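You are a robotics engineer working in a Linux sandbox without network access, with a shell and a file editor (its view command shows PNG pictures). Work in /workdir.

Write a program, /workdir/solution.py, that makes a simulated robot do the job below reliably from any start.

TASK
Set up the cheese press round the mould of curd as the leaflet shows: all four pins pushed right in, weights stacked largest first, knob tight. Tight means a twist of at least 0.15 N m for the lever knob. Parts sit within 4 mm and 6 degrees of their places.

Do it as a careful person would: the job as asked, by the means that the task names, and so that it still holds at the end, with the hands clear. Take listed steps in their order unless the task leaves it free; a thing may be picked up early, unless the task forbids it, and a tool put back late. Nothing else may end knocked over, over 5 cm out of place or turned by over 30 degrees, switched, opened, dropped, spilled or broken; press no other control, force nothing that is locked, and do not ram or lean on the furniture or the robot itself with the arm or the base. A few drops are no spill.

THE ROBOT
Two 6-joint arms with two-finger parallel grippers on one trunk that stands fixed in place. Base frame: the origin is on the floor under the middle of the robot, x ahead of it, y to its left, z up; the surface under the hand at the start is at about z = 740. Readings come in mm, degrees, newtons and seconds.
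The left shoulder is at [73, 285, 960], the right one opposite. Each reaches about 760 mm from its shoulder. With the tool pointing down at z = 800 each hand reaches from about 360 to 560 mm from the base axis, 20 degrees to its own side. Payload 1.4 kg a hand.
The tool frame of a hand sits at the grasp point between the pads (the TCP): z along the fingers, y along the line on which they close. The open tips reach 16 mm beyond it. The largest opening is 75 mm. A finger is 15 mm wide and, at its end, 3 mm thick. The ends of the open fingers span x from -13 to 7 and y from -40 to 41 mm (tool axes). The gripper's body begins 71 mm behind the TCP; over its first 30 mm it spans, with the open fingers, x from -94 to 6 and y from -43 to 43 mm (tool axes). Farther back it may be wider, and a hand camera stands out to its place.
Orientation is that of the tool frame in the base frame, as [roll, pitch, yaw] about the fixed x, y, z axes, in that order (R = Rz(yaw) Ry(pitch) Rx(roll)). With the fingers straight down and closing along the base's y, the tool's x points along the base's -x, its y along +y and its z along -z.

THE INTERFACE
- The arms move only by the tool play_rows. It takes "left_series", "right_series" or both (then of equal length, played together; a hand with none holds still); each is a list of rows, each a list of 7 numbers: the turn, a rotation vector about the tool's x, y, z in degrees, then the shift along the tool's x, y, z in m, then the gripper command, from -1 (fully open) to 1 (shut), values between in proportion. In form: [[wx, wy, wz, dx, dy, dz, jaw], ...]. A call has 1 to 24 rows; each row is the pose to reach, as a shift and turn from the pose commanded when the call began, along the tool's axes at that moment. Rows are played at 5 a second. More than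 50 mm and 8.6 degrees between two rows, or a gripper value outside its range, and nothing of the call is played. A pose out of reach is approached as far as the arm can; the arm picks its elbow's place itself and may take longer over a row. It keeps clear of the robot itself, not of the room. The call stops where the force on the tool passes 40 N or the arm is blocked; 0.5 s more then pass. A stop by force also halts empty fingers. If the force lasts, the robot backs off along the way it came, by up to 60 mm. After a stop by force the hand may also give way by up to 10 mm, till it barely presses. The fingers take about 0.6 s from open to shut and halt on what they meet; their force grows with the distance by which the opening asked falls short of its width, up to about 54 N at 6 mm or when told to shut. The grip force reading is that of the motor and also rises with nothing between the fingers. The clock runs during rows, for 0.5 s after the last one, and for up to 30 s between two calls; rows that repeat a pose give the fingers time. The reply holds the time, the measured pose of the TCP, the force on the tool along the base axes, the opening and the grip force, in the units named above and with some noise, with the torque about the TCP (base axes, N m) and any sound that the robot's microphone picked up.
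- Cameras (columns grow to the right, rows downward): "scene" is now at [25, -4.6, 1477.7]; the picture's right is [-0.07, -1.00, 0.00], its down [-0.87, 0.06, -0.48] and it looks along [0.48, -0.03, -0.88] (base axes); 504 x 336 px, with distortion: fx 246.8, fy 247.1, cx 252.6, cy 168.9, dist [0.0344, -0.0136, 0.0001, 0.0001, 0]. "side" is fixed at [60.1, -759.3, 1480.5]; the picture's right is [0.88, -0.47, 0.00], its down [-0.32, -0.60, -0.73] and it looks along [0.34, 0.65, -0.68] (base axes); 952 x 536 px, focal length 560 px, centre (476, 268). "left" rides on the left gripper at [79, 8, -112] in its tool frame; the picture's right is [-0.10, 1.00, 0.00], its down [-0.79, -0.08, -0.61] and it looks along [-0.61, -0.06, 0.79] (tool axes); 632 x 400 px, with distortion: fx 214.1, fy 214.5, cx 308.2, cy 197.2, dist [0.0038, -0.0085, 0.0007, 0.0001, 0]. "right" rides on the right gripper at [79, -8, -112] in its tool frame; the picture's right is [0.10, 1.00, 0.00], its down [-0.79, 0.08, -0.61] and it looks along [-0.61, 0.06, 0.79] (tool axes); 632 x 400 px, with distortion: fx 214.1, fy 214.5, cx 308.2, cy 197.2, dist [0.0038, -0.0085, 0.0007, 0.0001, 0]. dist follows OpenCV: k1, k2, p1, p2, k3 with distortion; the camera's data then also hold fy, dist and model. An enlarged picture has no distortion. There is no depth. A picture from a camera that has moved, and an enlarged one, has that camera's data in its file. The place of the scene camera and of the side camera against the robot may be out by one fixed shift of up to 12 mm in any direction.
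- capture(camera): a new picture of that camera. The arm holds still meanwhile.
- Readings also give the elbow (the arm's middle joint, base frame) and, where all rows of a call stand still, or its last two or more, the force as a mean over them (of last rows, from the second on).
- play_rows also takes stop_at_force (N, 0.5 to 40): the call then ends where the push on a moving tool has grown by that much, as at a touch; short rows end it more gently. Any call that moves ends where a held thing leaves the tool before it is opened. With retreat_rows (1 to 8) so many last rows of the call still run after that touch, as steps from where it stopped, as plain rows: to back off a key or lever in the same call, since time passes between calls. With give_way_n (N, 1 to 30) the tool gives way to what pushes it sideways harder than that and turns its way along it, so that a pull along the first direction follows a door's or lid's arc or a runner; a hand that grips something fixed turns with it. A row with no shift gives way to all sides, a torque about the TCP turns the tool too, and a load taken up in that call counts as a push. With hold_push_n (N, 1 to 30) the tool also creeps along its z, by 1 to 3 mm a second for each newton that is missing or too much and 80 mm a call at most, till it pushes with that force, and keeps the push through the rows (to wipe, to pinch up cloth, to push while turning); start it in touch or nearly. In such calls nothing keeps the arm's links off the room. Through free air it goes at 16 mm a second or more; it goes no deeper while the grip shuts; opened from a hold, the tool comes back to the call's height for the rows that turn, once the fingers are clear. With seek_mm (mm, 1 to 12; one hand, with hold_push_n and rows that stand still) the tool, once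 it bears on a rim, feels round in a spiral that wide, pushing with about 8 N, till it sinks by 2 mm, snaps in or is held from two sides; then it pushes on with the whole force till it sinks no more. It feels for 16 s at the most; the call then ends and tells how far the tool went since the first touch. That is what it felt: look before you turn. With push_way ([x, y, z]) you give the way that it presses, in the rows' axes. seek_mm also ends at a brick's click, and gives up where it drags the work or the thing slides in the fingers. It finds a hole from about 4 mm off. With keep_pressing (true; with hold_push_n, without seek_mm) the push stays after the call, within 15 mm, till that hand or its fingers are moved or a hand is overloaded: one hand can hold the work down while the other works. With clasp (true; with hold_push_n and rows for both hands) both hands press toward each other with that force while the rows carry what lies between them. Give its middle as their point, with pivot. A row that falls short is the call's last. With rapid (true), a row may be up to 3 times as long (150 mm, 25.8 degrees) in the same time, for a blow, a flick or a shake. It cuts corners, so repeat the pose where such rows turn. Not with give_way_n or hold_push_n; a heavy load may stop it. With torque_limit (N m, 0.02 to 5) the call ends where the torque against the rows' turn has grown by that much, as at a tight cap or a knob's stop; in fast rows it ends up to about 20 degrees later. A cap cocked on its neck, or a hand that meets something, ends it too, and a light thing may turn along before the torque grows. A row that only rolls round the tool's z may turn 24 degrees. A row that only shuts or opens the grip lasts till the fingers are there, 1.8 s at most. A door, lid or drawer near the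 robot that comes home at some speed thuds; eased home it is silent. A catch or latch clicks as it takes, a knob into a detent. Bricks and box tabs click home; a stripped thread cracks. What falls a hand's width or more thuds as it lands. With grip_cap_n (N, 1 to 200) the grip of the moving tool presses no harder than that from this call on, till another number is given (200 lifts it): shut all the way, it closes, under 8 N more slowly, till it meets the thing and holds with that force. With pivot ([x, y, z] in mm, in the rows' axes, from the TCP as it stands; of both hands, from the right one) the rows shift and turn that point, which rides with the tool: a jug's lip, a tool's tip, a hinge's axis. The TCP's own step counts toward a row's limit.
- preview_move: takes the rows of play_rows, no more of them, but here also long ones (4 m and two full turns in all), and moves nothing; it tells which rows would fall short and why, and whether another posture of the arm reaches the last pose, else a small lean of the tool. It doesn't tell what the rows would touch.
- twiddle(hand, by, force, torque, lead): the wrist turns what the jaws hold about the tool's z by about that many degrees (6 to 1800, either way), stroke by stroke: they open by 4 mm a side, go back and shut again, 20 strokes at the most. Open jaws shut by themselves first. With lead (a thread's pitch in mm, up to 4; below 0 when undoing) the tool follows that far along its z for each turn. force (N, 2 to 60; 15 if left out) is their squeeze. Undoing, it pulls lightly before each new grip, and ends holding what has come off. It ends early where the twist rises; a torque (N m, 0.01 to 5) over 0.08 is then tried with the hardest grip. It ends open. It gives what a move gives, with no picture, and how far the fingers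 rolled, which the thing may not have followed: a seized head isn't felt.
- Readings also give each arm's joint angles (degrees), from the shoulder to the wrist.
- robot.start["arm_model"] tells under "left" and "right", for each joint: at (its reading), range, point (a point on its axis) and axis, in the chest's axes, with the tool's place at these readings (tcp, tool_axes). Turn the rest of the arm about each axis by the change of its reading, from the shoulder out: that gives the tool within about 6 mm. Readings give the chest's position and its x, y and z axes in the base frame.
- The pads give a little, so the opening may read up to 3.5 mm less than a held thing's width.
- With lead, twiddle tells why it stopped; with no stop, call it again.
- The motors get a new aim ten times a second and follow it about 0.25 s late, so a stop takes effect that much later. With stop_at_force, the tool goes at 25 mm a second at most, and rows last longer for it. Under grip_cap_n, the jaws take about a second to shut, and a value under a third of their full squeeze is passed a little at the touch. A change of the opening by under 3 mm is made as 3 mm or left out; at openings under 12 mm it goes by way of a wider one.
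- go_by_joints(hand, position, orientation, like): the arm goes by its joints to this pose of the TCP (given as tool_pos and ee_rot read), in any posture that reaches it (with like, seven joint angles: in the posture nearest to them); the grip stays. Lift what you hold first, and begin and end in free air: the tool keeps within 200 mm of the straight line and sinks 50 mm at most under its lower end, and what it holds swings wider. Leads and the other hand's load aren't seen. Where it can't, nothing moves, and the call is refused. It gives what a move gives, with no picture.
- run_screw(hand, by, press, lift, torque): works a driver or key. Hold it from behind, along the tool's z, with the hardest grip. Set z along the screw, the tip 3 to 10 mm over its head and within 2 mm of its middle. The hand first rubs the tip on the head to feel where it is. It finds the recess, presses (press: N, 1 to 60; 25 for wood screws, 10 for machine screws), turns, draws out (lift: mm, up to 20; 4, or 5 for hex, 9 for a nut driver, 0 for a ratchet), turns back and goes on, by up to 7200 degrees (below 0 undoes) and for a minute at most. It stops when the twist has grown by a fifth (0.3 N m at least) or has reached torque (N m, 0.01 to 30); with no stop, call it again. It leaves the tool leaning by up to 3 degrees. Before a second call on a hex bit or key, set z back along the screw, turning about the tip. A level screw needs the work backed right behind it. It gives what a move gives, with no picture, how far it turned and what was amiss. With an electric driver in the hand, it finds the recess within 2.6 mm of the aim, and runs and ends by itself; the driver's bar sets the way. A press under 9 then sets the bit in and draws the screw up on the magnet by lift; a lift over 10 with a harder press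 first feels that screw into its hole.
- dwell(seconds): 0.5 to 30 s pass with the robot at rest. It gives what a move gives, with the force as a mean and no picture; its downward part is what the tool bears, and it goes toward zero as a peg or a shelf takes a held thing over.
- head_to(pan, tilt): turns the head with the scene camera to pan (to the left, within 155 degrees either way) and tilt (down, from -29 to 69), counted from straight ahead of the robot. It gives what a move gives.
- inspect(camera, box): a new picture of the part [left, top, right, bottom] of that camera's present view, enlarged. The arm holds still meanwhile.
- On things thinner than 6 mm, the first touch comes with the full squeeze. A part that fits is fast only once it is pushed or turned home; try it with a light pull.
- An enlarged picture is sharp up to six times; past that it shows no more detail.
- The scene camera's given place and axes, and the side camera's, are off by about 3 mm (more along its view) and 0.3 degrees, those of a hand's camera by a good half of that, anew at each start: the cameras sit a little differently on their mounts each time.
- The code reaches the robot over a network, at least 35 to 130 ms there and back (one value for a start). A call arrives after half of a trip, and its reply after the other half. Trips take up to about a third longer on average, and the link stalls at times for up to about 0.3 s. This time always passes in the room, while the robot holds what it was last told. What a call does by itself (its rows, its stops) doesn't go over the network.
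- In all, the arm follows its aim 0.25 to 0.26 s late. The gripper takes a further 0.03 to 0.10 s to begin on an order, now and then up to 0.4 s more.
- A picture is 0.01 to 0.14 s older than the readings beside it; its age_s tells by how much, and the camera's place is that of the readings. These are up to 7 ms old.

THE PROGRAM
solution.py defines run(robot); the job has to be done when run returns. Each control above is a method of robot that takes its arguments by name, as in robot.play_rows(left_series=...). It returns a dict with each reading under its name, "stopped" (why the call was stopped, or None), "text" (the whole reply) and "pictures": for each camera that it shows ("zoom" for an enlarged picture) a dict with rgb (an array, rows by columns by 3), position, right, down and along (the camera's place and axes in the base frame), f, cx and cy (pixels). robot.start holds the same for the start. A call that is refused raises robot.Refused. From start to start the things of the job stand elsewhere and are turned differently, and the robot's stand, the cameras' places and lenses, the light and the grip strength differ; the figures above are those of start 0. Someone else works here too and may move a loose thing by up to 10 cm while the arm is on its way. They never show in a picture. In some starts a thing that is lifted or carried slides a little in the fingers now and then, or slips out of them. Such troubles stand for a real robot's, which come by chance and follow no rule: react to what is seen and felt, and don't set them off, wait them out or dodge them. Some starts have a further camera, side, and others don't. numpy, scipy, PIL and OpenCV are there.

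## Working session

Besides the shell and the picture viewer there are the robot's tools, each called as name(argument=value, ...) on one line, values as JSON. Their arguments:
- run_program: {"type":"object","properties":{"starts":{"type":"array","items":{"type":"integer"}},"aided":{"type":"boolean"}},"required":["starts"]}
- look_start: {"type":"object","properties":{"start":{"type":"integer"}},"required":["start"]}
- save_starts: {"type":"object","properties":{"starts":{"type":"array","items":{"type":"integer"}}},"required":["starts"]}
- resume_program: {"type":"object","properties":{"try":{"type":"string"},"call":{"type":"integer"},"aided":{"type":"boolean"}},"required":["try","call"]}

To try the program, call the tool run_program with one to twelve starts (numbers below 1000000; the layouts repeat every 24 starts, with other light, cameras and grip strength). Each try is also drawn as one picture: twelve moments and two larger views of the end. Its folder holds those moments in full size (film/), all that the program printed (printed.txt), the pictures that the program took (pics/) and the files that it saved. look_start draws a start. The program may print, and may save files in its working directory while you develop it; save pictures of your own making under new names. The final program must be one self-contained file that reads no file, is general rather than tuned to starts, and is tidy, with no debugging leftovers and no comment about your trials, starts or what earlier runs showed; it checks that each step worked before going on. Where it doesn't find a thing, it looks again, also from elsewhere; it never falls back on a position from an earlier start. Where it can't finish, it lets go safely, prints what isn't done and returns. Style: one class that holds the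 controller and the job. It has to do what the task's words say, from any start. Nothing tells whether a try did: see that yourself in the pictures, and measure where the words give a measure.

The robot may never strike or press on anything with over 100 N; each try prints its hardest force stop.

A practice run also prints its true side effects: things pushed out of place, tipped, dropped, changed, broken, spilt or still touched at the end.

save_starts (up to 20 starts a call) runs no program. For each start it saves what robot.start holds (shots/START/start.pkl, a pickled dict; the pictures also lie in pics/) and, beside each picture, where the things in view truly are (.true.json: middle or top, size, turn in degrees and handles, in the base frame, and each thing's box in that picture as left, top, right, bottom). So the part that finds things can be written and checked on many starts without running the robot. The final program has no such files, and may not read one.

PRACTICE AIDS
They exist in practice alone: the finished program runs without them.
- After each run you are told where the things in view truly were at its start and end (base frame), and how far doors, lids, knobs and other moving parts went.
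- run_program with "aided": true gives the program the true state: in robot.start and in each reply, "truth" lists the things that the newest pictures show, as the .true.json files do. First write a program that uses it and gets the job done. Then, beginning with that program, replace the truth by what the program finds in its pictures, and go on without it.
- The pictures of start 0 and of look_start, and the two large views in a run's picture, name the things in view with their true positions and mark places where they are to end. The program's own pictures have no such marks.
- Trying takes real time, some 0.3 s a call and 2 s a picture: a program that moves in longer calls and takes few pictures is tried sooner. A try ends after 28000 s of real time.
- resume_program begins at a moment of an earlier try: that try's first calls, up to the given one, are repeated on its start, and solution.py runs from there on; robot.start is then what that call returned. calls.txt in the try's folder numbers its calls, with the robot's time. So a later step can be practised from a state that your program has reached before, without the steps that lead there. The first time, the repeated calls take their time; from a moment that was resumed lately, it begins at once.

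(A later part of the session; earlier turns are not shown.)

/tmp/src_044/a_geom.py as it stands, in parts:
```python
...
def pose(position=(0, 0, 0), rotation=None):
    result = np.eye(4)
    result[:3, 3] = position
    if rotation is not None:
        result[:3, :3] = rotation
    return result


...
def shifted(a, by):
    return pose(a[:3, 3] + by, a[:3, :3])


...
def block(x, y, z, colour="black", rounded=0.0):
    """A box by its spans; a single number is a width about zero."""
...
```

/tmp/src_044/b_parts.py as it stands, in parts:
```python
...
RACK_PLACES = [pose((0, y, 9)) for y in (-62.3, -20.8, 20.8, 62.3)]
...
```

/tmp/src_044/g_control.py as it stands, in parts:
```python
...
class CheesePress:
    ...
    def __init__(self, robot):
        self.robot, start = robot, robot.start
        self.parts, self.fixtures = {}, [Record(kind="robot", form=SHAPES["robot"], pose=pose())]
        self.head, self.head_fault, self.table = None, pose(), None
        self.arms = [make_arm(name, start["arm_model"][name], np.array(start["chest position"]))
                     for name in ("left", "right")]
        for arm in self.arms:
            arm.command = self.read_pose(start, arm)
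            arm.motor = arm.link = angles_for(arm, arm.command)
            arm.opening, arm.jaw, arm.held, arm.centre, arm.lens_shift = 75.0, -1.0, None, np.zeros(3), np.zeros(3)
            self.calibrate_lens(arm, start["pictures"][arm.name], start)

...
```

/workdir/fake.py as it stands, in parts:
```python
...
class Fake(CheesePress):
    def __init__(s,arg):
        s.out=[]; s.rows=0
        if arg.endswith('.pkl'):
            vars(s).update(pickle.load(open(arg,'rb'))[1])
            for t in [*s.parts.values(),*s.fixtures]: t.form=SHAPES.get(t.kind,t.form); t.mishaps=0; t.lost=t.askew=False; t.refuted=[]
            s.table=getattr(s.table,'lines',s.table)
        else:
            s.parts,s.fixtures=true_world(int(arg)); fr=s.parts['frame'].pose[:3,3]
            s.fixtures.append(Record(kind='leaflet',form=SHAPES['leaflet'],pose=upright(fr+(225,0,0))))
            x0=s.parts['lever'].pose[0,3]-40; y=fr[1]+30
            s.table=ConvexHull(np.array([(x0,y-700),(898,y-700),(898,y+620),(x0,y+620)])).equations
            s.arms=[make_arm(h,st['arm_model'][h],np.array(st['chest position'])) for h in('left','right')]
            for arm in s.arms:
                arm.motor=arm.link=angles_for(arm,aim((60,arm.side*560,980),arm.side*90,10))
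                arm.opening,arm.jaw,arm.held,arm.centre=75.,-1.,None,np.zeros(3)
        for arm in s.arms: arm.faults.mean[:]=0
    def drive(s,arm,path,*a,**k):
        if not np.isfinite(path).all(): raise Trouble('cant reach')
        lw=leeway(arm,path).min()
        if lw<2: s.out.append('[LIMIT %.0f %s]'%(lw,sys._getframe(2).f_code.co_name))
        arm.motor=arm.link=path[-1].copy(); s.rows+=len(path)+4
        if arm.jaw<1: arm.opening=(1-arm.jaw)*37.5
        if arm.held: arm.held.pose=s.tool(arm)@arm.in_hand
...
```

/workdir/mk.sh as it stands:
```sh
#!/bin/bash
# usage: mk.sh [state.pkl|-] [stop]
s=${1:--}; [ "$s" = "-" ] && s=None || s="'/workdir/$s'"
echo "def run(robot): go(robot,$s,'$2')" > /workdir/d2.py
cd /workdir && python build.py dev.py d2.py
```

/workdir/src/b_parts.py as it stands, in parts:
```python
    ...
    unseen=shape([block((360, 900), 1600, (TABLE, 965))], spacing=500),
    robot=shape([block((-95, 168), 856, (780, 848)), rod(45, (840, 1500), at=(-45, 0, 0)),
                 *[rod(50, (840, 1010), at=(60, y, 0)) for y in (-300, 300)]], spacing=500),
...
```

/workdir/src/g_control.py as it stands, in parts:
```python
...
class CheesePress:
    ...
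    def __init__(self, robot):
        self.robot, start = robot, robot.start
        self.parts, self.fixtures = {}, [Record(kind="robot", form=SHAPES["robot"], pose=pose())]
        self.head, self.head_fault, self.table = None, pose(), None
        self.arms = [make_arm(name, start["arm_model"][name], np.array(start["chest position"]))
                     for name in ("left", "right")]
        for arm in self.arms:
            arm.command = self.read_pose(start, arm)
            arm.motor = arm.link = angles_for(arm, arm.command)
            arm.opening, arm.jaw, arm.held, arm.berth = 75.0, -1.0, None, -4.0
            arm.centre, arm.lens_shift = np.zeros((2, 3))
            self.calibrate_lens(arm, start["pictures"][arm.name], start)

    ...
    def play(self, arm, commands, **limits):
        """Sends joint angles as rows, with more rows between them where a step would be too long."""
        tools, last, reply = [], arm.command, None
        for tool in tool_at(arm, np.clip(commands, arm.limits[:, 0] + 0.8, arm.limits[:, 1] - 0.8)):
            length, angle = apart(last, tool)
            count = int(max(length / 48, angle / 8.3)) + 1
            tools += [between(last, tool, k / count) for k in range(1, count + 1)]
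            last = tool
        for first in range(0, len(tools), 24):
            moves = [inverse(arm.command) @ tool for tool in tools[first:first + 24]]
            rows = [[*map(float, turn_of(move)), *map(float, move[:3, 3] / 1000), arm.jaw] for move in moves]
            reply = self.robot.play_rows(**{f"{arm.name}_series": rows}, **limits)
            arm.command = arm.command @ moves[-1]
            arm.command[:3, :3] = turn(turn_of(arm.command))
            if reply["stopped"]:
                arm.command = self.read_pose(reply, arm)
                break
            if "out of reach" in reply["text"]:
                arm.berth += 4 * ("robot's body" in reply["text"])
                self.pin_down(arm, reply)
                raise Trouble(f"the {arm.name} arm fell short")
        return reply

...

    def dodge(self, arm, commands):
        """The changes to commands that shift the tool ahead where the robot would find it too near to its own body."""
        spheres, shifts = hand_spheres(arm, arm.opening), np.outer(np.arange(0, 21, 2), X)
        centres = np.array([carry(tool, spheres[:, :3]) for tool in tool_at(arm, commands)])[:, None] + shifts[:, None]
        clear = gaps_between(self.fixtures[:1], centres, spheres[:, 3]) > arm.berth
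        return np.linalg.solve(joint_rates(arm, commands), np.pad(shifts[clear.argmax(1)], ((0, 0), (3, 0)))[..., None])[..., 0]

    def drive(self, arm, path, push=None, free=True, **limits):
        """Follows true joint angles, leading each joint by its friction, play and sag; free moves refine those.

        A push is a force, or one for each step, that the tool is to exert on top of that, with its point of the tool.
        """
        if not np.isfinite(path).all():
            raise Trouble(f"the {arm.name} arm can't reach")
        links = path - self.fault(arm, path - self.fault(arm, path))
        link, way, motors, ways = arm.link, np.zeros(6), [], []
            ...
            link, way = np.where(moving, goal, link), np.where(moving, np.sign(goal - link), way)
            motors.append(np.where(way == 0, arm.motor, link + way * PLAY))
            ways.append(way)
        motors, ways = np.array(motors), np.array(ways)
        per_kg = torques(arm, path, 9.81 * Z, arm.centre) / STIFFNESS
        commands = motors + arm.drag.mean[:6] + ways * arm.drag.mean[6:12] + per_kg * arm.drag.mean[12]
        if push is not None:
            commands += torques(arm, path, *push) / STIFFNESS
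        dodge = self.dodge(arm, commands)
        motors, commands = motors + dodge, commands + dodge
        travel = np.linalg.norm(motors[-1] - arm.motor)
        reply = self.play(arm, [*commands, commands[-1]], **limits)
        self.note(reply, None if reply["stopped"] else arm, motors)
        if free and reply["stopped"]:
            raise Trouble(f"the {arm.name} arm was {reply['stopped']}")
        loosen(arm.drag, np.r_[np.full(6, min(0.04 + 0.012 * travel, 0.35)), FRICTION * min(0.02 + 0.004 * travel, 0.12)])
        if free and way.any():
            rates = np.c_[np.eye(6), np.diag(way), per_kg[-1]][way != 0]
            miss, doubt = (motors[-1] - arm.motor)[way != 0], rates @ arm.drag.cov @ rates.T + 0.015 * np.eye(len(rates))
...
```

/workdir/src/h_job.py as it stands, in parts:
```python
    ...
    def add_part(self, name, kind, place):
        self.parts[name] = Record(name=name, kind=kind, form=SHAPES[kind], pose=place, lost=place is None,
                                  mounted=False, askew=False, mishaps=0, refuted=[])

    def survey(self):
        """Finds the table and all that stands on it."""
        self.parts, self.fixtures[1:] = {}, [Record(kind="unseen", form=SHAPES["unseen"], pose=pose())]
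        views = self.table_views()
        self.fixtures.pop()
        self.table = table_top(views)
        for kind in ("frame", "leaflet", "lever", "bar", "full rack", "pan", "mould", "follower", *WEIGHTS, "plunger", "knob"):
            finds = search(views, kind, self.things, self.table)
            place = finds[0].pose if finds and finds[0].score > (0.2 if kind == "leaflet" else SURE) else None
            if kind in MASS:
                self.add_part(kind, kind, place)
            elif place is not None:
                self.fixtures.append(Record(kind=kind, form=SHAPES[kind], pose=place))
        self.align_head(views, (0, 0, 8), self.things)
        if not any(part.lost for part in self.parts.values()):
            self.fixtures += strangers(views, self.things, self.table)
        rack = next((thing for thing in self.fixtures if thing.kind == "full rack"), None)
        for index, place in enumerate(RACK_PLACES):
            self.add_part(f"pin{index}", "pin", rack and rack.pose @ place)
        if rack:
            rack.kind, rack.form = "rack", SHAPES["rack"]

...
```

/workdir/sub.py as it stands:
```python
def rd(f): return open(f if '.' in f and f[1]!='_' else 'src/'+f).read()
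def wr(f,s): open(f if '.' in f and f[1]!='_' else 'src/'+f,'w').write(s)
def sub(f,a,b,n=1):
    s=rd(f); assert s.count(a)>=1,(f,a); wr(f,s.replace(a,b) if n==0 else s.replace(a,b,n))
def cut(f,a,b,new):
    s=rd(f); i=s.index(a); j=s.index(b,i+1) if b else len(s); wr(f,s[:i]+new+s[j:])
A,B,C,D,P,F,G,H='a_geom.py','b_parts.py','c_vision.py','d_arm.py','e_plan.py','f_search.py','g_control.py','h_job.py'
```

```bash
cd /workdir && cat > e1.py <<'E'
from sub import *
cut(G,'    def dodge(self','    def drive(self','')
sub(G,'''        dodge = self.dodge(arm, commands)
        motors, commands = motors + dodge, commands + dodge
''','')
sub(G,'''                arm.berth += 4 * ("robot's body" in reply["text"])
''','''                if "robot's body" in reply["text"]:
                    self.fixtures[0].pose = shifted(self.fixtures[0].pose, (5, 0, 5))
''')
sub(G,'''            arm.opening, arm.jaw, arm.held, arm.berth = 75.0, -1.0, None, -4.0
            arm.centre, arm.lens_shift = np.zeros((2, 3))
''','''            arm.opening, arm.jaw, arm.held, arm.centre, arm.lens_shift = 75.0, -1.0, None, np.zeros(3), np.zeros(3)
''')
sub(G,'''        """Sends joint angles as rows, with more rows between them where a step would be too long."""''','''        """Sends joint angles as rows, with more rows between them where a step would be too long.

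        Where the robot finds a row too near to its own body, that is given a wider berth from then on.
        """''')
sub(H,'''        for index, place in enumerate(RACK_PLACES):
            self.add_part(f"pin{index}", "pin", rack and rack.pose @ place)
''','''        places = sorted([rack.pose @ place for place in RACK_PLACES], key=lambda place: place[0, 3]) if rack else [None] * 4
        for index, place in enumerate(places):
            self.add_part(f"pin{index}", "pin", place)
''')
s=open('dev.py').read(); s=''.join(l for l in s.splitlines(True) if 'dodge' not in l and 'berth' not in l); open('dev.py','w').write(s)
sub('fake.py',"        for arm in s.arms: arm.faults.mean[:]=0\n","""        for arm in s.arms: arm.faults.mean[:]=0
        b=float(os.environ.get('BERTH',0)); s.fixtures[0].pose=pose((b,0,b))
        if not arg.endswith('.pkl'):
            for k,p in enumerate(sorted([s.parts['pin%d'%k].pose for k in range(4)],key=lambda p:p[0,3])): s.parts['pin%d'%k].pose=p
""")
E
python e1.py; (BERTH=10 OMP_NUM_THREADS=1 python fake.py 11 1 9 7 > /tmp/a.txt &  BERTH=10 OMP_NUM_THREADS=1 python fake.py 23 12 8 > /tmp/b.txt; wait); cat /tmp/a.txt /tmp/b.txt; BERTH=15 OMP_NUM_THREADS=1 python fake.py 11 23
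```

```text
11 blac:R20/2.8 >(480,-390,0) fram:L50/1.2 >(475,-15,-119) pan:L30/1.1 moul:L25/1.3 foll:L30/1.1 bar:R40/2.9 pin0:R-5/3.6 >(390,-210,-29) pin0:L40/1.5 pin1:R-5/3.6 >(390,-210,-29) pin1:L40/1.5 plun:L35/1.2 leve:R30/4.7 pin2:R-5/3.8 >(390,-210,-29) pin2:L40/1.6 pin3:R-5/3.7 >(390,-210,-29) pin3:L40/1.6 blac:R30/1.3 red:R45/1.9 gree:R35/1.7 yell:R30/1.6 knob:R35/1.1 stroke r15/40 | 18s cpu, 765s sim
1 bar:R20/4.3 >(300,-570,59) fram:R50/9.5 >(475,-59,-158) pan:L30/1.0 moul:R30/1.1 foll:L35/1.7 bar:R35/2.4 pin0:R-10/4.9 >(390,60,-59) pin0:L45/1.9 pin1:R-5/3.9 >(390,60,-59) pin1:L30/1.2 plun:R35/1.3 leve:L15/5.6 >(420,90,-149) leve:R30/3.6 pin2:R-5/5.0 >(390,60,-59) pin2:L45/2.4 pin3:R0/3.8 >(390,60,-29) pin3:L30/1.4 blac:R30/1.3 red:R45/2.1 gree:R30/1.5 yell:R30/1.6 knob:R30/1.0 stroke r16/40 | 26s cpu, 835s sim
9 bar:R20/4.4 >(420,-570,59) fram:L50/1.2 >(445,-29,-110) pan:L25/1.0 moul:R30/1.1 foll:L25/1.0 bar:R35/2.6 pin0:R-10/4.0 >(330,-270,-59) pin0:L40/1.5 pin1:R-5/3.6 >(330,-420,-90) pin1:R25/1.4 plun:R50/2.6 leve:R30/3.9 pin2:R-5/3.6 >(300,-240,-59) pin2:L30/1.4 pin3:R20/3.1 blac:R30/1.3 red:R30/1.5 gree:R30/1.5 yell:R30/1.6 knob:R35/1.1 stroke r16/40 | 11s cpu, 722s sim
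7 bar:L20/3.7 >(300,630,59) fram:L50/2.5 >(444,300,-119) pan:L35/1.2 moul:L25/1.0 foll:L25/1.0 bar:L30/2.0 pin0:R-5/3.5 >(420,-60,-29) pin0:L25/1.3 pin1:R-5/3.4 >(420,-60,-29) pin1:L25/1.2 plun:L25/1.0 leve:L20/3.5 pin2:R-5/3.6 >(420,-60,-29) pin2:L30/1.4 pin3:R0/3.3 >(420,-60,-29) pin3:L25/1.3 blac:L30/1.4 red:L50/2.5 gree:L30/1.6 yell:L40/1.8 knob:R50/3.1 stroke l16/40 | 19s cpu, 752s sim
23 bar:R40/9.9 >(450,-210,150) fram:L50/11.6 >(445,299,161) fram:L30/2.9 >(444,300,-119) pan:L30/1.1 moul:L25/1.0 foll:L25/1.0 bar:L45/5.6 >(360,600,-90) bar:L30/2.0 pin0:R-5/3.6 >(360,-180,-29) pin0:L25/1.5 pin1:R-5/3.4 >(360,-180,-59) pin1:L30/1.3 plun:L30/1.0 leve:L20/3.4 pin2:R-5/3.6 >(390,-150,-29) pin2:L30/1.5 pin3:R0/3.3 >(390,-150,-29) pin3:L25/1.4 blac:L30/1.3 red:L50/2.8 gree:L40/1.7 yell:L35/1.6 knob:R50/3.4 stroke l16/40 | 40s cpu, 817s sim
12 fram:R50/2.4 >(460,-14,-80) pan:L30/0.9 moul:R35/1.1 foll:L25/1.1 bar:L35/2.5 pin0:R-10/3.8 >(300,-210,-59) pin0:L25/1.3 pin1:R-5/3.4 >(330,-480,-90) pin1:R25/1.3 plun:L30/1.1 leve:L35/2.5 pin2:R-5/3.7 >(300,-240,-59) pin2:L30/1.5 pin3:R20/3.3 blac:R35/1.7 red:R35/1.6 gree:R35/1.6 yell:R35/1.6 knob:R35/1.2 stroke r13/40 | 7s cpu, 696s sim
8 bar:L35/5.2 >(510,690,29) fram:L50/1.2 >(429,165,-80) pan:L40/1.5 moul:L25/1.0 foll:L25/0.9 bar:L35/2.9 pin0:R-5/3.5 >(390,-120,-59) pin0:L25/1.3 pin1:R-5/3.4 >(390,-120,-59) pin1:L30/1.2 plun:L25/1.0 leve:L30/2.6 pin2:R-5/3.5 >(390,-120,-59) pin2:L30/1.4 pin3:R-5/3.5 >(390,-150,-59) pin3:L25/1.4 blac:L35/1.3 red:R45/1.9 gree:R45/1.9 yell:R45/1.9 knob:R45/1.4 stroke l14/40 | 21s cpu, 752s sim
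11 blac:R20/2.8 >(480,-390,0) fram:L50/1.2 >(475,-15,-119) pan:L30/1.1 moul:L25/1.3 foll:L30/1.1 bar:R40/2.9 pin0:R-10/3.8 >(390,-210,-29) pin0:L35/1.5 pin1:R-10/3.8 >(390,-210,-29) pin1:L35/1.5 plun:L35/1.2 leve:R30/4.7 pin2:R-10/4.6 >(390,-210,-29) pin2:L35/1.6 pin3:R-5/3.7 >(390,-210,-29) pin3:L40/1.6 blac:R30/1.3 red:R45/1.9 gree:R35/1.7 yell:R30/1.6 knob:R35/1.1 stroke r15/40 | 17s cpu, 766s sim
23 bar:R40/9.9 >(450,-210,150) fram:L50/11.6 >(445,299,161) fram:L30/2.9 >(444,300,-119) pan:L30/1.1 moul:L25/1.0 foll:L25/1.0 bar:L45/5.6 >(360,600,-90) bar:L30/2.0 pin0:R-10/3.6 >(360,-180,-59) pin0:L30/1.3 pin1:R-10/3.6 >(360,-180,-59) pin1:L30/1.3 plun:L30/1.0 leve:L20/3.8 pin2:R-10/3.8 >(360,-180,-59) pin2:L30/1.5 pin3:R-5/3.5 >(390,-150,-29) pin3:L25/1.4 blac:L30/1.3 red:L50/2.8 gree:L40/1.7 yell:L35/1.6 knob:R50/3.4 stroke l16/40 | 37s cpu, 816s sim
```

```bash
cd /workdir && python - <<'E'
from sub import *
sub(B,"block((-95, 168), 856, (780, 848))","block((-95, 173), 856, (780, 853))")
E
./mk.sh - none
```

```text
2279 lines
```

run_program(starts=[132,133,134,135,136,137,138,139,140,141,142,143], aided=true)

```text
start 132: the program ran to its end; ended at 1426 s after 685 calls; force stops 0; side effects: none; picture: runs/046_start132/film.png
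truly, at the start (base frame, mm): press frame middle [505.0, -86.0, 850.0], turned -89.0 degrees; whey pan middle [591.0, 196.0, 750.0], turned 123.0 degrees; cheese mould middle [286.0, 202.0, 775.0], turned 124.0 degrees; follower disc middle [457.0, 341.0, 761.0], turned 8.0 degrees; guide bar middle [333.0, -110.0, 749.0], turned -84.0 degrees; plunger rod middle [392.0, 260.0, 777.0], turned -126.0 degrees; press lever middle [242.0, -90.0, 781.0], turned -94.0 degrees; steel pin middle [245.0, -345.0, 749.0], turned -89.0 degrees; steel pin middle [246.0, -387.0, 749.0], turned -89.0 degrees; steel pin middle [247.0, -428.0, 749.0], turned -89.0 degrees; steel pin middle [248.0, -470.0, 749.0], turned -89.0 degrees; black weight middle [341.0, -355.0, 746.0], turned -84.0 degrees; red weight middle [535.0, -495.0, 746.0], turned 146.0 degrees; green weight middle [587.0, -351.0, 746.0], turned -59.0 degrees; yellow weight middle [497.0, -328.0, 746.0], turned -110.0 degrees; lever knob middle [412.0, -444.0, 754.0], turned 137.0 degrees
truly, at the end (base frame, mm): press frame middle [471.0, -45.0, 850.0], turned -84.0 degrees; whey pan middle [468.0, -15.0, 780.0], turned 85.0 degrees; cheese mould middle [469.0, -14.0, 809.0], turned 114.0 degrees; follower disc middle [469.0, -14.0, 835.0], turned -29.0 degrees; guide bar middle [468.0, -15.0, 884.0], turned -84.0 degrees; plunger rod middle [469.0, -14.0, 883.0], turned 167.0 degrees; press lever middle [469.0, -24.0, 961.0], turned -84.0 degrees; steel pin middle [453.0, 69.0, 897.0], turned -83.0 degrees; steel pin middle [472.0, -101.0, 897.0], turned -83.0 degrees; steel pin middle [463.0, 70.0, 930.0], turned -82.0 degrees; steel pin middle [483.0, -100.0, 946.0], turned 96.0 degrees; black weight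 middle [484.0, -165.0, 944.0], turned -106.0 degrees; red weight middle [484.0, -165.0, 956.0], turned -162.0 degrees; green weight middle [484.0, -165.0, 968.0], turned -36.0 degrees; yellow weight middle [484.0, -165.0, 980.0], turned -106.0 degrees; lever knob middle [484.0, -165.0, 1000.0], turned 133.0 degrees

start 133: the program ran to its end; ended at 1279 s after 611 calls; force stops 0; side effects: none; picture: runs/046_start133/film.png
truly, at the start (base frame, mm): press frame middle [510.0, -20.0, 850.0], turned -90.0 degrees; whey pan middle [529.0, 246.0, 750.0], turned -159.0 degrees; cheese mould middle [391.0, 261.0, 775.0], turned -81.0 degrees; follower disc middle [399.0, 440.0, 761.0], turned 52.0 degrees; guide bar middle [355.0, -60.0, 749.0], turned 92.0 degrees; plunger rod middle [635.0, 215.0, 777.0], turned -143.0 degrees; press lever middle [289.0, 287.0, 781.0], turned 88.0 degrees; steel pin middle [308.0, -290.0, 749.0], turned -96.0 degrees; steel pin middle [304.0, -332.0, 749.0], turned -96.0 degrees; steel pin middle [300.0, -373.0, 749.0], turned -96.0 degrees; steel pin middle [296.0, -414.0, 749.0], turned -96.0 degrees; black weight middle [465.0, -271.0, 746.0], turned -89.0 degrees; red weight middle [627.0, -352.0, 746.0], turned -162.0 degrees; green weight middle [546.0, -280.0, 746.0], turned 124.0 degrees; yellow weight middle [505.0, -366.0, 746.0], turned 23.0 degrees; lever knob middle [437.0, -468.0, 754.0], turned -111.0 degrees
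truly, at the end (base frame, mm): press frame middle [452.0, -36.0, 850.0], turned -121.0 degrees; whey pan middle [469.0, -11.0, 780.0], turned 93.0 degrees; cheese mould middle [469.0, -10.0, 809.0], turned 141.0 degrees; follower disc middle [470.0, -10.0, 835.0], turned 20.0 degrees; guide bar middle [468.0, -11.0, 884.0], turned 59.0 degrees; plunger rod middle [469.0, -10.0, 883.0], turned -161.0 degrees; press lever middle [463.0, -18.0, 961.0], turned -121.0 degrees; steel pin middle [428.0, -87.0, 946.0], turned -121.0 degrees; steel pin middle [517.0, 60.0, 930.0], turned -121.0 degrees; steel pin middle [420.0, -82.0, 897.0], turned -121.0 degrees; steel pin middle [509.0, 64.0, 897.0], turned -121.0 degrees; black weight middle [390.0, -138.0, 944.0], turned -91.0 degrees; red weight middle [390.0, -139.0, 956.0], turned -135.0 degrees; green weight middle [390.0, -139.0, 968.0], turned 151.0 degrees; yellow weight middle [390.0, -140.0, 980.0], turned 82.0 degrees; lever knob middle [389.0, -139.0, 1000.0], turned -85.0 degrees

start 134: the program ran to its end; ended at 1427 s after 666 calls; force stops 0; side effects: none; picture: runs/046_start134/film.png
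truly, at the start (base frame, mm): press frame middle [547.0, 76.0, 850.0], turned -77.0 degrees; whey pan middle [342.0, 184.0, 750.0], turned -151.0 degrees; cheese mould middle [419.0, 336.0, 775.0], turned 16.0 degrees; follower disc middle [545.0, 375.0, 761.0], turned 46.0 degrees; guide bar middle [375.0, -32.0, 749.0], turned -87.0 degrees; plunger rod middle [365.0, 586.0, 777.0], turned 138.0 degrees; press lever middle [274.0, -70.0, 781.0], turned -93.0 degrees; steel pin middle [370.0, -211.0, 749.0], turned -103.0 degrees; steel pin middle [361.0, -252.0, 749.0], turned -103.0 degrees; steel pin middle [352.0, -292.0, 749.0], turned -103.0 degrees; steel pin middle [343.0, -333.0, 749.0], turned -103.0 degrees; black weight middle [484.0, -148.0, 746.0], turned -94.0 degrees; red weight middle [657.0, -267.0, 746.0], turned 55.0 degrees; green weight middle [562.0, -190.0, 746.0], turned -115.0 degrees; yellow weight middle [504.0, -287.0, 746.0], turned 72.0 degrees; lever knob middle [575.0, -446.0, 754.0], turned 162.0 degrees
truly, at the end (base frame, mm): press frame middle [448.0, -9.0, 850.0], turned -112.0 degrees; whey pan middle [459.0, 20.0, 780.0], turned 173.0 degrees; cheese mould middle [461.0, 21.0, 809.0], turned -112.0 degrees; follower disc middle [462.0, 21.0, 835.0], turned 7.0 degrees; guide bar middle [461.0, 20.0, 884.0], turned -112.0 degrees; plunger rod middle [462.0, 20.0, 883.0], turned 41.0 degrees; press lever middle [457.0, 11.0, 961.0], turned -112.0 degrees; steel pin middle [433.0, -62.0, 946.0], turned -112.0 degrees; steel pin middle [497.0, 97.0, 930.0], turned -112.0 degrees; steel pin middle [424.0, -59.0, 897.0], turned -112.0 degrees; steel pin middle [489.0, 100.0, 897.0], turned -112.0 degrees; black weight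 middle [402.0, -119.0, 944.0], turned -73.0 degrees; red weight middle [402.0, -120.0, 956.0], turned 77.0 degrees; green weight middle [402.0, -119.0, 968.0], turned -108.0 degrees; yellow weight middle [402.0, -119.0, 980.0], turned 109.0 degrees; lever knob middle [402.0, -120.0, 1000.0], turned 132.0 degrees

start 135: the program ran to its end; ended at 1524 s after 674 calls; force stops 0; side effects: none; picture: runs/046_start135/film.png
truly, at the start (base frame, mm): press frame middle [602.0, -77.0, 850.0], turned 91.0 degrees; whey pan middle [582.0, 239.0, 750.0], turned -82.0 degrees; cheese mould middle [443.0, 147.0, 775.0], turned -132.0 degrees; follower disc middle [490.0, 378.0, 761.0], turned 137.0 degrees; guide bar middle [431.0, -73.0, 749.0], turned -98.0 degrees; plunger rod middle [360.0, 328.0, 777.0], turned -1.0 degrees; press lever middle [336.0, -51.0, 781.0], turned -94.0 degrees; steel pin middle [392.0, -359.0, 749.0], turned -89.0 degrees; steel pin middle [393.0, -401.0, 749.0], turned -89.0 degrees; steel pin middle [394.0, -442.0, 749.0], turned -89.0 degrees; steel pin middle [395.0, -484.0, 749.0], turned -89.0 degrees; black weight middle [372.0, -262.0, 746.0], turned -83.0 degrees; red weight middle [667.0, -469.0, 746.0], turned -125.0 degrees; green weight middle [632.0, -331.0, 746.0], turned -109.0 degrees; yellow weight middle [531.0, -407.0, 746.0], turned -161.0 degrees; lever knob middle [546.0, -511.0, 754.0], turned 26.0 degrees
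truly, at the end (base frame, mm): press frame middle [482.0, -87.0, 850.0], turned -152.0 degrees; whey pan middle [510.0, -74.0, 780.0], turned -100.0 degrees; cheese mould middle [511.0, -73.0, 809.0], turned 148.0 degrees; follower disc middle [511.0, -73.0, 835.0], turned 90.0 degrees; guide bar middle [509.0, -73.0, 884.0], turned -152.0 degrees; plunger rod middle [510.0, -73.0, 883.0], turned -17.0 degrees; press lever middle [500.0, -77.0, 961.0], turned -152.0 degrees; steel pin middle [582.0, -30.0, 897.0], turned -152.0 degrees; steel pin middle [432.0, -109.0, 897.0], turned -152.0 degrees; steel pin middle [586.0, -38.0, 930.0], turned -152.0 degrees; steel pin middle [436.0, -118.0, 946.0], turned -152.0 degrees; black weight middle [376.0, -143.0, 944.0], turned -146.0 degrees; red weight middle [375.0, -143.0, 956.0], turned -98.0 degrees; green weight middle [375.0, -143.0, 968.0], turned -81.0 degrees; yellow weight middle [374.0, -143.0, 980.0], turned -118.0 degrees; lever knob middle [374.0, -143.0, 1000.0], turned 16.0 degrees

start 136: the program ran to its end; ended at 1214 s after 596 calls; force stops 0; side effects: none; picture: runs/046_start136/film.png
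truly, at the start (base frame, mm): press frame middle [560.0, -120.0, 850.0], turned -90.0 degrees; whey pan middle [601.0, 172.0, 750.0], turned -2.0 degrees; cheese mould middle [430.0, 136.0, 775.0], turned -87.0 degrees; follower disc middle [465.0, 267.0, 761.0], turned 121.0 degrees; guide bar middle [415.0, -188.0, 749.0], turned -81.0 degrees; plunger rod middle [364.0, 217.0, 777.0], turned -162.0 degrees; press lever middle [327.0, -46.0, 781.0], turned -91.0 degrees; steel pin middle [372.0, -353.0, 749.0], turned -72.0 degrees; steel pin middle [385.0, -393.0, 749.0], turned -72.0 degrees; steel pin middle [398.0, -432.0, 749.0], turned -72.0 degrees; steel pin middle [411.0, -472.0, 749.0], turned -72.0 degrees; black weight middle [545.0, -347.0, 746.0], turned 59.0 degrees; red weight middle [598.0, -464.0, 746.0], turned 143.0 degrees; green weight middle [726.0, -362.0, 746.0], turned 25.0 degrees; yellow weight middle [490.0, -428.0, 746.0], turned -108.0 degrees; lever knob middle [555.0, -587.0, 754.0], turned -25.0 degrees
truly, at the end (base frame, mm): press frame middle [509.0, -124.0, 850.0], turned -120.0 degrees; whey pan middle [526.0, -98.0, 780.0], turned 0.0 degrees; cheese mould middle [527.0, -97.0, 809.0], turned -139.0 degrees; follower disc middle [527.0, -97.0, 835.0], turned 69.0 degrees; guide bar middle [525.0, -97.0, 884.0], turned -120.0 degrees; plunger rod middle [526.0, -97.0, 883.0], turned 169.0 degrees; press lever middle [520.0, -105.0, 961.0], turned -120.0 degrees; steel pin middle [564.0, -22.0, 897.0], turned -120.0 degrees; steel pin middle [478.0, -170.0, 897.0], turned -120.0 degrees; steel pin middle [572.0, -27.0, 930.0], turned -120.0 degrees; steel pin middle [486.0, -175.0, 946.0], turned -120.0 degrees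; black weight middle [449.0, -227.0, 944.0], turned 73.0 degrees; red weight middle [449.0, -228.0, 956.0], turned 173.0 degrees; green weight middle [448.0, -228.0, 968.0], turned 24.0 degrees; yellow weight middle [448.0, -227.0, 980.0], turned -93.0 degrees; lever knob middle [448.0, -228.0, 1000.0], turned -51.0 degrees

start 137: the program ran to its end; ended at 1272 s after 611 calls; force stops 0; side effects: none; picture: runs/046_start137/film.png
truly, at the start (base frame, mm): press frame middle [536.0, 222.0, 850.0], turned -88.0 degrees; whey pan middle [577.0, 513.0, 750.0], turned -42.0 degrees; cheese mould middle [392.0, 392.0, 775.0], turned 85.0 degrees; follower disc middle [380.0, 576.0, 761.0], turned 166.0 degrees; guide bar middle [391.0, 178.0, 749.0], turned -95.0 degrees; plunger rod middle [485.0, 634.0, 777.0], turned -32.0 degrees; press lever middle [305.0, 282.0, 781.0], turned -88.0 degrees; steel pin middle [325.0, -101.0, 749.0], turned -72.0 degrees; steel pin middle [338.0, -141.0, 749.0], turned -72.0 degrees; steel pin middle [351.0, -180.0, 749.0], turned -72.0 degrees; steel pin middle [363.0, -220.0, 749.0], turned -72.0 degrees; black weight middle [454.0, -67.0, 746.0], turned -95.0 degrees; red weight middle [550.0, -16.0, 746.0], turned -78.0 degrees; green weight middle [633.0, 1.0, 746.0], turned -160.0 degrees; yellow weight middle [572.0, -107.0, 746.0], turned -101.0 degrees; lever knob middle [505.0, -170.0, 754.0], turned 125.0 degrees
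truly, at the end (base frame, mm): press frame middle [493.0, 267.0, 850.0], turned -122.0 degrees; whey pan middle [510.0, 293.0, 780.0], turned -42.0 degrees; cheese mould middle [510.0, 294.0, 809.0], turned 143.0 degrees; follower disc middle [511.0, 295.0, 835.0], turned 75.0 degrees; guide bar middle [510.0, 293.0, 884.0], turned 58.0 degrees; plunger rod middle [511.0, 294.0, 883.0], turned -78.0 degrees; press lever middle [504.0, 286.0, 961.0], turned -122.0 degrees; steel pin middle [551.0, 366.0, 897.0], turned -122.0 degrees; steel pin middle [460.0, 222.0, 897.0], turned -122.0 degrees; steel pin middle [559.0, 362.0, 930.0], turned -122.0 degrees; steel pin middle [469.0, 218.0, 946.0], turned -122.0 degrees; black weight middle [430.0, 166.0, 944.0], turned -50.0 degrees; red weight middle [430.0, 166.0, 956.0], turned -64.0 degrees; green weight middle [430.0, 165.0, 968.0], turned -177.0 degrees; yellow weight middle [429.0, 165.0, 980.0], turned -87.0 degrees; lever knob middle [429.0, 166.0, 1000.0], turned 98.0 degrees

start 138: the program ran to its end; ended at 1359 s after 638 calls; force stops 0; side effects: none; picture: runs/046_start138/film.png
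truly, at the start (base frame, mm): press frame middle [604.0, -77.0, 850.0], turned -98.0 degrees; whey pan middle [703.0, 260.0, 750.0], turned -50.0 degrees; cheese mould middle [385.0, 193.0, 775.0], turned -161.0 degrees; follower disc middle [513.0, 281.0, 761.0], turned 39.0 degrees; guide bar middle [434.0, -9.0, 749.0], turned -88.0 degrees; plunger rod middle [400.0, 278.0, 777.0], turned -171.0 degrees; press lever middle [340.0, -41.0, 781.0], turned -89.0 degrees; steel pin middle [369.0, -336.0, 749.0], turned -100.0 degrees; steel pin middle [361.0, -377.0, 749.0], turned -100.0 degrees; steel pin middle [354.0, -418.0, 749.0], turned -100.0 degrees; steel pin middle [347.0, -459.0, 749.0], turned -100.0 degrees; black weight middle [433.0, -230.0, 746.0], turned -127.0 degrees; red weight middle [576.0, -396.0, 746.0], turned -105.0 degrees; green weight middle [619.0, -308.0, 746.0], turned 104.0 degrees; yellow weight middle [472.0, -404.0, 746.0], turned -83.0 degrees; lever knob middle [634.0, -485.0, 754.0], turned -158.0 degrees
truly, at the end (base frame, mm): press frame middle [510.0, -131.0, 850.0], turned -119.0 degrees; whey pan middle [525.0, -106.0, 780.0], turned -105.0 degrees; cheese mould middle [526.0, -104.0, 809.0], turned 170.0 degrees; follower disc middle [527.0, -105.0, 835.0], turned 23.0 degrees; guide bar middle [525.0, -105.0, 884.0], turned -119.0 degrees; plunger rod middle [526.0, -104.0, 883.0], turned 176.0 degrees; press lever middle [520.0, -113.0, 961.0], turned -120.0 degrees; steel pin middle [488.0, -182.0, 946.0], turned -120.0 degrees; steel pin middle [571.0, -34.0, 930.0], turned -120.0 degrees; steel pin middle [480.0, -176.0, 897.0], turned -119.0 degrees; steel pin middle [563.0, -30.0, 897.0], turned -119.0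 degrees; black weight middle [451.0, -235.0, 944.0], turned -70.0 degrees; red weight middle [449.0, -236.0, 956.0], turned -75.0 degrees; green weight middle [449.0, -235.0, 968.0], turned 119.0 degrees; yellow weight middle [449.0, -236.0, 980.0], turned -83.0 degrees; lever knob middle [450.0, -236.0, 1000.0], turned -175.0 degrees

start 139: the program ran to its end; ended at 1296 s after 609 calls; force stops 0; side effects: none; picture: runs/046_start139/film.png
truly, at the start (base frame, mm): press frame middle [534.0, -89.0, 850.0], turned -84.0 degrees; whey pan middle [559.0, 182.0, 750.0], turned -103.0 degrees; cheese mould middle [405.0, 181.0, 775.0], turned 86.0 degrees; follower disc middle [456.0, 372.0, 761.0], turned 77.0 degrees; guide bar middle [372.0, -38.0, 749.0], turned 97.0 degrees; plunger rod middle [283.0, 121.0, 777.0], turned 43.0 degrees; press lever middle [289.0, -82.0, 781.0], turned -89.0 degrees; steel pin middle [349.0, -376.0, 749.0], turned -102.0 degrees; steel pin middle [340.0, -417.0, 749.0], turned -102.0 degrees; steel pin middle [332.0, -457.0, 749.0], turned -102.0 degrees; steel pin middle [323.0, -498.0, 749.0], turned -102.0 degrees; black weight middle [456.0, -348.0, 746.0], turned 63.0 degrees; red weight middle [662.0, -400.0, 746.0], turned -114.0 degrees; green weight middle [578.0, -344.0, 746.0], turned 57.0 degrees; yellow weight middle [566.0, -494.0, 746.0], turned -91.0 degrees; lever knob middle [435.0, -505.0, 754.0], turned -8.0 degrees
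truly, at the end (base frame, mm): press frame middle [492.0, -83.0, 850.0], turned -119.0 degrees; whey pan middle [508.0, -56.0, 780.0], turned -148.0 degrees; cheese mould middle [509.0, -55.0, 809.0], turned 37.0 degrees; follower disc middle [509.0, -55.0, 835.0], turned 17.0 degrees; guide bar middle [508.0, -56.0, 884.0], turned 61.0 degrees; plunger rod middle [509.0, -56.0, 883.0], turned -3.0 degrees; press lever middle [502.0, -64.0, 961.0], turned -120.0 degrees; steel pin middle [470.0, -134.0, 946.0], turned -120.0 degrees; steel pin middle [554.0, 15.0, 930.0], turned -119.0 degrees; steel pin middle [462.0, -130.0, 897.0], turned -119.0 degrees; steel pin middle [545.0, 19.0, 897.0], turned -119.0 degrees; black weight middle [433.0, -186.0, 944.0], turned 108.0 degrees; red weight middle [433.0, -188.0, 956.0], turned -85.0 degrees; green weight middle [433.0, -187.0, 968.0], turned 71.0 degrees; yellow weight middle [433.0, -188.0, 980.0], turned -62.0 degrees; lever knob middle [432.0, -187.0, 1000.0], turned -55.0 degrees

start 140: the program ran to its end; ended at 171 s after 74 calls; force stops 3, the hardest at 44 N; side effects: none; picture: runs/046_start140/film.png
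truly, at the start (base frame, mm): press frame middle [510.0, 180.0, 850.0], turned -90.0 degrees; whey pan middle [707.0, 479.0, 750.0], turned -174.0 degrees; cheese mould middle [395.0, 493.0, 775.0], turned 151.0 degrees; follower disc middle [568.0, 623.0, 761.0], turned -23.0 degrees; guide bar middle [369.0, 256.0, 749.0], turned -80.0 degrees; plunger rod middle [646.0, 346.0, 777.0], turned -76.0 degrees; press lever middle [292.0, 283.0, 781.0], turned -90.0 degrees; steel pin middle [355.0, -20.0, 749.0], turned -86.0 degrees; steel pin middle [357.0, -62.0, 749.0], turned -86.0 degrees; steel pin middle [360.0, -102.0, 749.0], turned -86.0 degrees; steel pin middle [363.0, -144.0, 749.0], turned -86.0 degrees; black weight middle [463.0, -35.0, 746.0], turned -100.0 degrees; red weight middle [623.0, -56.0, 746.0], turned -47.0 degrees; green weight middle [539.0, -43.0, 746.0], turned -82.0 degrees; yellow weight middle [446.0, -126.0, 746.0], turned -66.0 degrees; lever knob middle [423.0, -209.0, 754.0], turned -71.0 degrees
truly, at the end (base frame, mm): press frame middle [349.0, 268.0, 850.0], turned -90.0 degrees; whey pan middle [707.0, 479.0, 750.0], turned -174.0 degrees; cheese mould middle [351.0, 502.0, 775.0], turned 134.0 degrees; follower disc middle [568.0, 623.0, 761.0], turned -23.0 degrees; guide bar middle [390.0, 631.0, 749.0], turned 30.0 degrees; plunger rod middle [646.0, 346.0, 777.0], turned -76.0 degrees; press lever middle [257.0, 282.0, 781.0], turned -89.0 degrees; steel pin middle [355.0, -20.0, 749.0], turned -86.0 degrees; steel pin middle [357.0, -62.0, 749.0], turned -86.0 degrees; steel pin middle [360.0, -102.0, 749.0], turned -86.0 degrees; steel pin middle [363.0, -144.0, 749.0], turned -86.0 degrees; black weight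 middle [463.0, -35.0, 746.0], turned -100.0 degrees; red weight middle [623.0, -56.0, 746.0], turned -47.0 degrees; green weight middle [539.0, -43.0, 746.0], turned -82.0 degrees; yellow weight middle [446.0, -126.0, 746.0], turned -66.0 degrees; lever knob middle [423.0, -209.0, 754.0], turned -71.0 degrees

start 141: the program ran to its end; ended at 1344 s after 639 calls; force stops 0; side effects: none; picture: runs/046_start141/film.png
truly, at the start (base frame, mm): press frame middle [518.0, -72.0, 850.0], turned -87.0 degrees; whey pan middle [507.0, 199.0, 750.0], turned -154.0 degrees; cheese mould middle [327.0, 186.0, 775.0], turned -7.0 degrees; follower disc middle [459.0, 334.0, 761.0], turned -174.0 degrees; guide bar middle [380.0, -111.0, 749.0], turned 83.0 degrees; plunger rod middle [389.0, 333.0, 777.0], turned -75.0 degrees; press lever middle [277.0, -67.0, 781.0], turned -90.0 degrees; steel pin middle [365.0, -326.0, 749.0], turned -108.0 degrees; steel pin middle [353.0, -366.0, 749.0], turned -108.0 degrees; steel pin middle [340.0, -405.0, 749.0], turned -108.0 degrees; steel pin middle [328.0, -445.0, 749.0], turned -108.0 degrees; black weight middle [478.0, -301.0, 746.0], turned 93.0 degrees; red weight middle [541.0, -417.0, 746.0], turned 141.0 degrees; green weight middle [568.0, -298.0, 746.0], turned -120.0 degrees; yellow weight middle [449.0, -396.0, 746.0], turned -115.0 degrees; lever knob middle [626.0, -472.0, 754.0], turned -82.0 degrees
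truly, at the end (base frame, mm): press frame middle [462.0, -65.0, 850.0], turned -74.0 degrees; whey pan middle [454.0, -36.0, 780.0], turned -168.0 degrees; cheese mould middle [455.0, -36.0, 809.0], turned -94.0 degrees; follower disc middle [456.0, -35.0, 835.0], turned 171.0 degrees; guide bar middle [455.0, -36.0, 884.0], turned 106.0 degrees; plunger rod middle [455.0, -35.0, 883.0], turned -90.0 degrees; press lever middle [457.0, -45.0, 961.0], turned -75.0 degrees; steel pin middle [483.0, -116.0, 946.0], turned -74.0 degrees; steel pin middle [437.0, 47.0, 930.0], turned -74.0 degrees; steel pin middle [474.0, -119.0, 897.0], turned -74.0 degrees; steel pin middle [428.0, 44.0, 897.0], turned -74.0 degrees; black weight middle [494.0, -181.0, 944.0], turned 122.0 degrees; red weight middle [495.0, -182.0, 956.0], turned -178.0 degrees; green weight middle [495.0, -181.0, 968.0], turned -104.0 degrees; yellow weight middle [495.0, -182.0, 980.0], turned -115.0 degrees; lever knob middle [494.0, -182.0, 1000.0], turned -92.0 degrees

start 142: the program ran to its end; ended at 1357 s after 653 calls; force stops 0; side effects: none; picture: runs/046_start142/film.png
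truly, at the start (base frame, mm): press frame middle [557.0, 171.0, 850.0], turned -99.0 degrees; whey pan middle [675.0, 496.0, 750.0], turned 124.0 degrees; cheese mould middle [444.0, 483.0, 775.0], turned -76.0 degrees; follower disc middle [400.0, 702.0, 761.0], turned -173.0 degrees; guide bar middle [387.0, 226.0, 749.0], turned -89.0 degrees; plunger rod middle [379.0, 631.0, 777.0], turned -1.0 degrees; press lever middle [296.0, 284.0, 781.0], turned -101.0 degrees; steel pin middle [339.0, -71.0, 749.0], turned -93.0 degrees; steel pin middle [337.0, -113.0, 749.0], turned -93.0 degrees; steel pin middle [335.0, -154.0, 749.0], turned -93.0 degrees; steel pin middle [333.0, -196.0, 749.0], turned -93.0 degrees; black weight middle [349.0, 36.0, 746.0], turned -89.0 degrees; red weight middle [674.0, -154.0, 746.0], turned -9.0 degrees; green weight middle [517.0, -57.0, 746.0], turned 95.0 degrees; yellow weight middle [447.0, -86.0, 746.0], turned -55.0 degrees; lever knob middle [422.0, -261.0, 754.0], turned -165.0 degrees
truly, at the end (base frame, mm): press frame middle [498.0, 281.0, 850.0], turned -121.0 degrees; whey pan middle [515.0, 308.0, 780.0], turned 108.0 degrees; cheese mould middle [515.0, 309.0, 809.0], turned -62.0 degrees; follower disc middle [516.0, 308.0, 835.0], turned 111.0 degrees; guide bar middle [514.0, 307.0, 884.0], turned 59.0 degrees; plunger rod middle [515.0, 308.0, 883.0], turned -46.0 degrees; press lever middle [509.0, 300.0, 961.0], turned -121.0 degrees; steel pin middle [475.0, 231.0, 946.0], turned -121.0 degrees; steel pin middle [561.0, 377.0, 930.0], turned -120.0 degrees; steel pin middle [466.0, 237.0, 897.0], turned -121.0 degrees; steel pin middle [552.0, 384.0, 897.0], turned -121.0 degrees; black weight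 middle [436.0, 179.0, 944.0], turned -15.0 degrees; red weight middle [436.0, 178.0, 956.0], turned 36.0 degrees; green weight middle [435.0, 178.0, 968.0], turned 126.0 degrees; yellow weight middle [435.0, 178.0, 980.0], turned -24.0 degrees; lever knob middle [436.0, 178.0, 1000.0], turned 155.0 degrees

start 143: the program ran to its end; ended at 1303 s after 620 calls; force stops 0; side effects: none; picture: runs/046_start143/film.png
truly, at the start (base frame, mm): press frame middle [472.0, 255.0, 850.0], turned 83.0 degrees; whey pan middle [563.0, 593.0, 750.0], turned 106.0 degrees; cheese mould middle [317.0, 511.0, 775.0], turned -120.0 degrees; follower disc middle [331.0, 643.0, 761.0], turned -88.0 degrees; guide bar middle [308.0, 238.0, 749.0], turned -90.0 degrees; plunger rod middle [435.0, 544.0, 777.0], turned 139.0 degrees; press lever middle [237.0, 277.0, 781.0], turned -94.0 degrees; steel pin middle [309.0, -31.0, 749.0], turned -112.0 degrees; steel pin middle [294.0, -70.0, 749.0], turned -112.0 degrees; steel pin middle [278.0, -108.0, 749.0], turned -112.0 degrees; steel pin middle [263.0, -147.0, 749.0], turned -112.0 degrees; black weight middle [409.0, -16.0, 746.0], turned -86.0 degrees; red weight middle [643.0, -30.0, 746.0], turned -133.0 degrees; green weight middle [560.0, -27.0, 746.0], turned -164.0 degrees; yellow weight middle [444.0, -110.0, 746.0], turned -82.0 degrees; lever knob middle [418.0, -291.0, 754.0], turned 41.0 degrees
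truly, at the end (base frame, mm): press frame middle [451.0, 284.0, 850.0], turned -122.0 degrees; whey pan middle [467.0, 310.0, 780.0], turned 89.0 degrees; cheese mould middle [466.0, 311.0, 809.0], turned -80.0 degrees; follower disc middle [467.0, 310.0, 835.0], turned -166.0 degrees; guide bar middle [466.0, 309.0, 884.0], turned 59.0 degrees; plunger rod middle [467.0, 309.0, 883.0], turned 94.0 degrees; press lever middle [462.0, 302.0, 961.0], turned -122.0 degrees; steel pin middle [426.0, 233.0, 946.0], turned -122.0 degrees; steel pin middle [516.0, 378.0, 930.0], turned -121.0 degrees; steel pin middle [418.0, 240.0, 897.0], turned -122.0 degrees; steel pin middle [506.0, 384.0, 897.0], turned -122.0 degrees; black weight middle [388.0, 182.0, 944.0], turned -53.0 degrees; red weight middle [388.0, 181.0, 956.0], turned -104.0 degrees; green weight middle [388.0, 181.0, 968.0], turned -151.0 degrees; yellow weight middle [388.0, 181.0, 980.0], turned -53.0 degrees; lever knob middle [387.0, 181.0, 1000.0], turned 80.0 degrees
```

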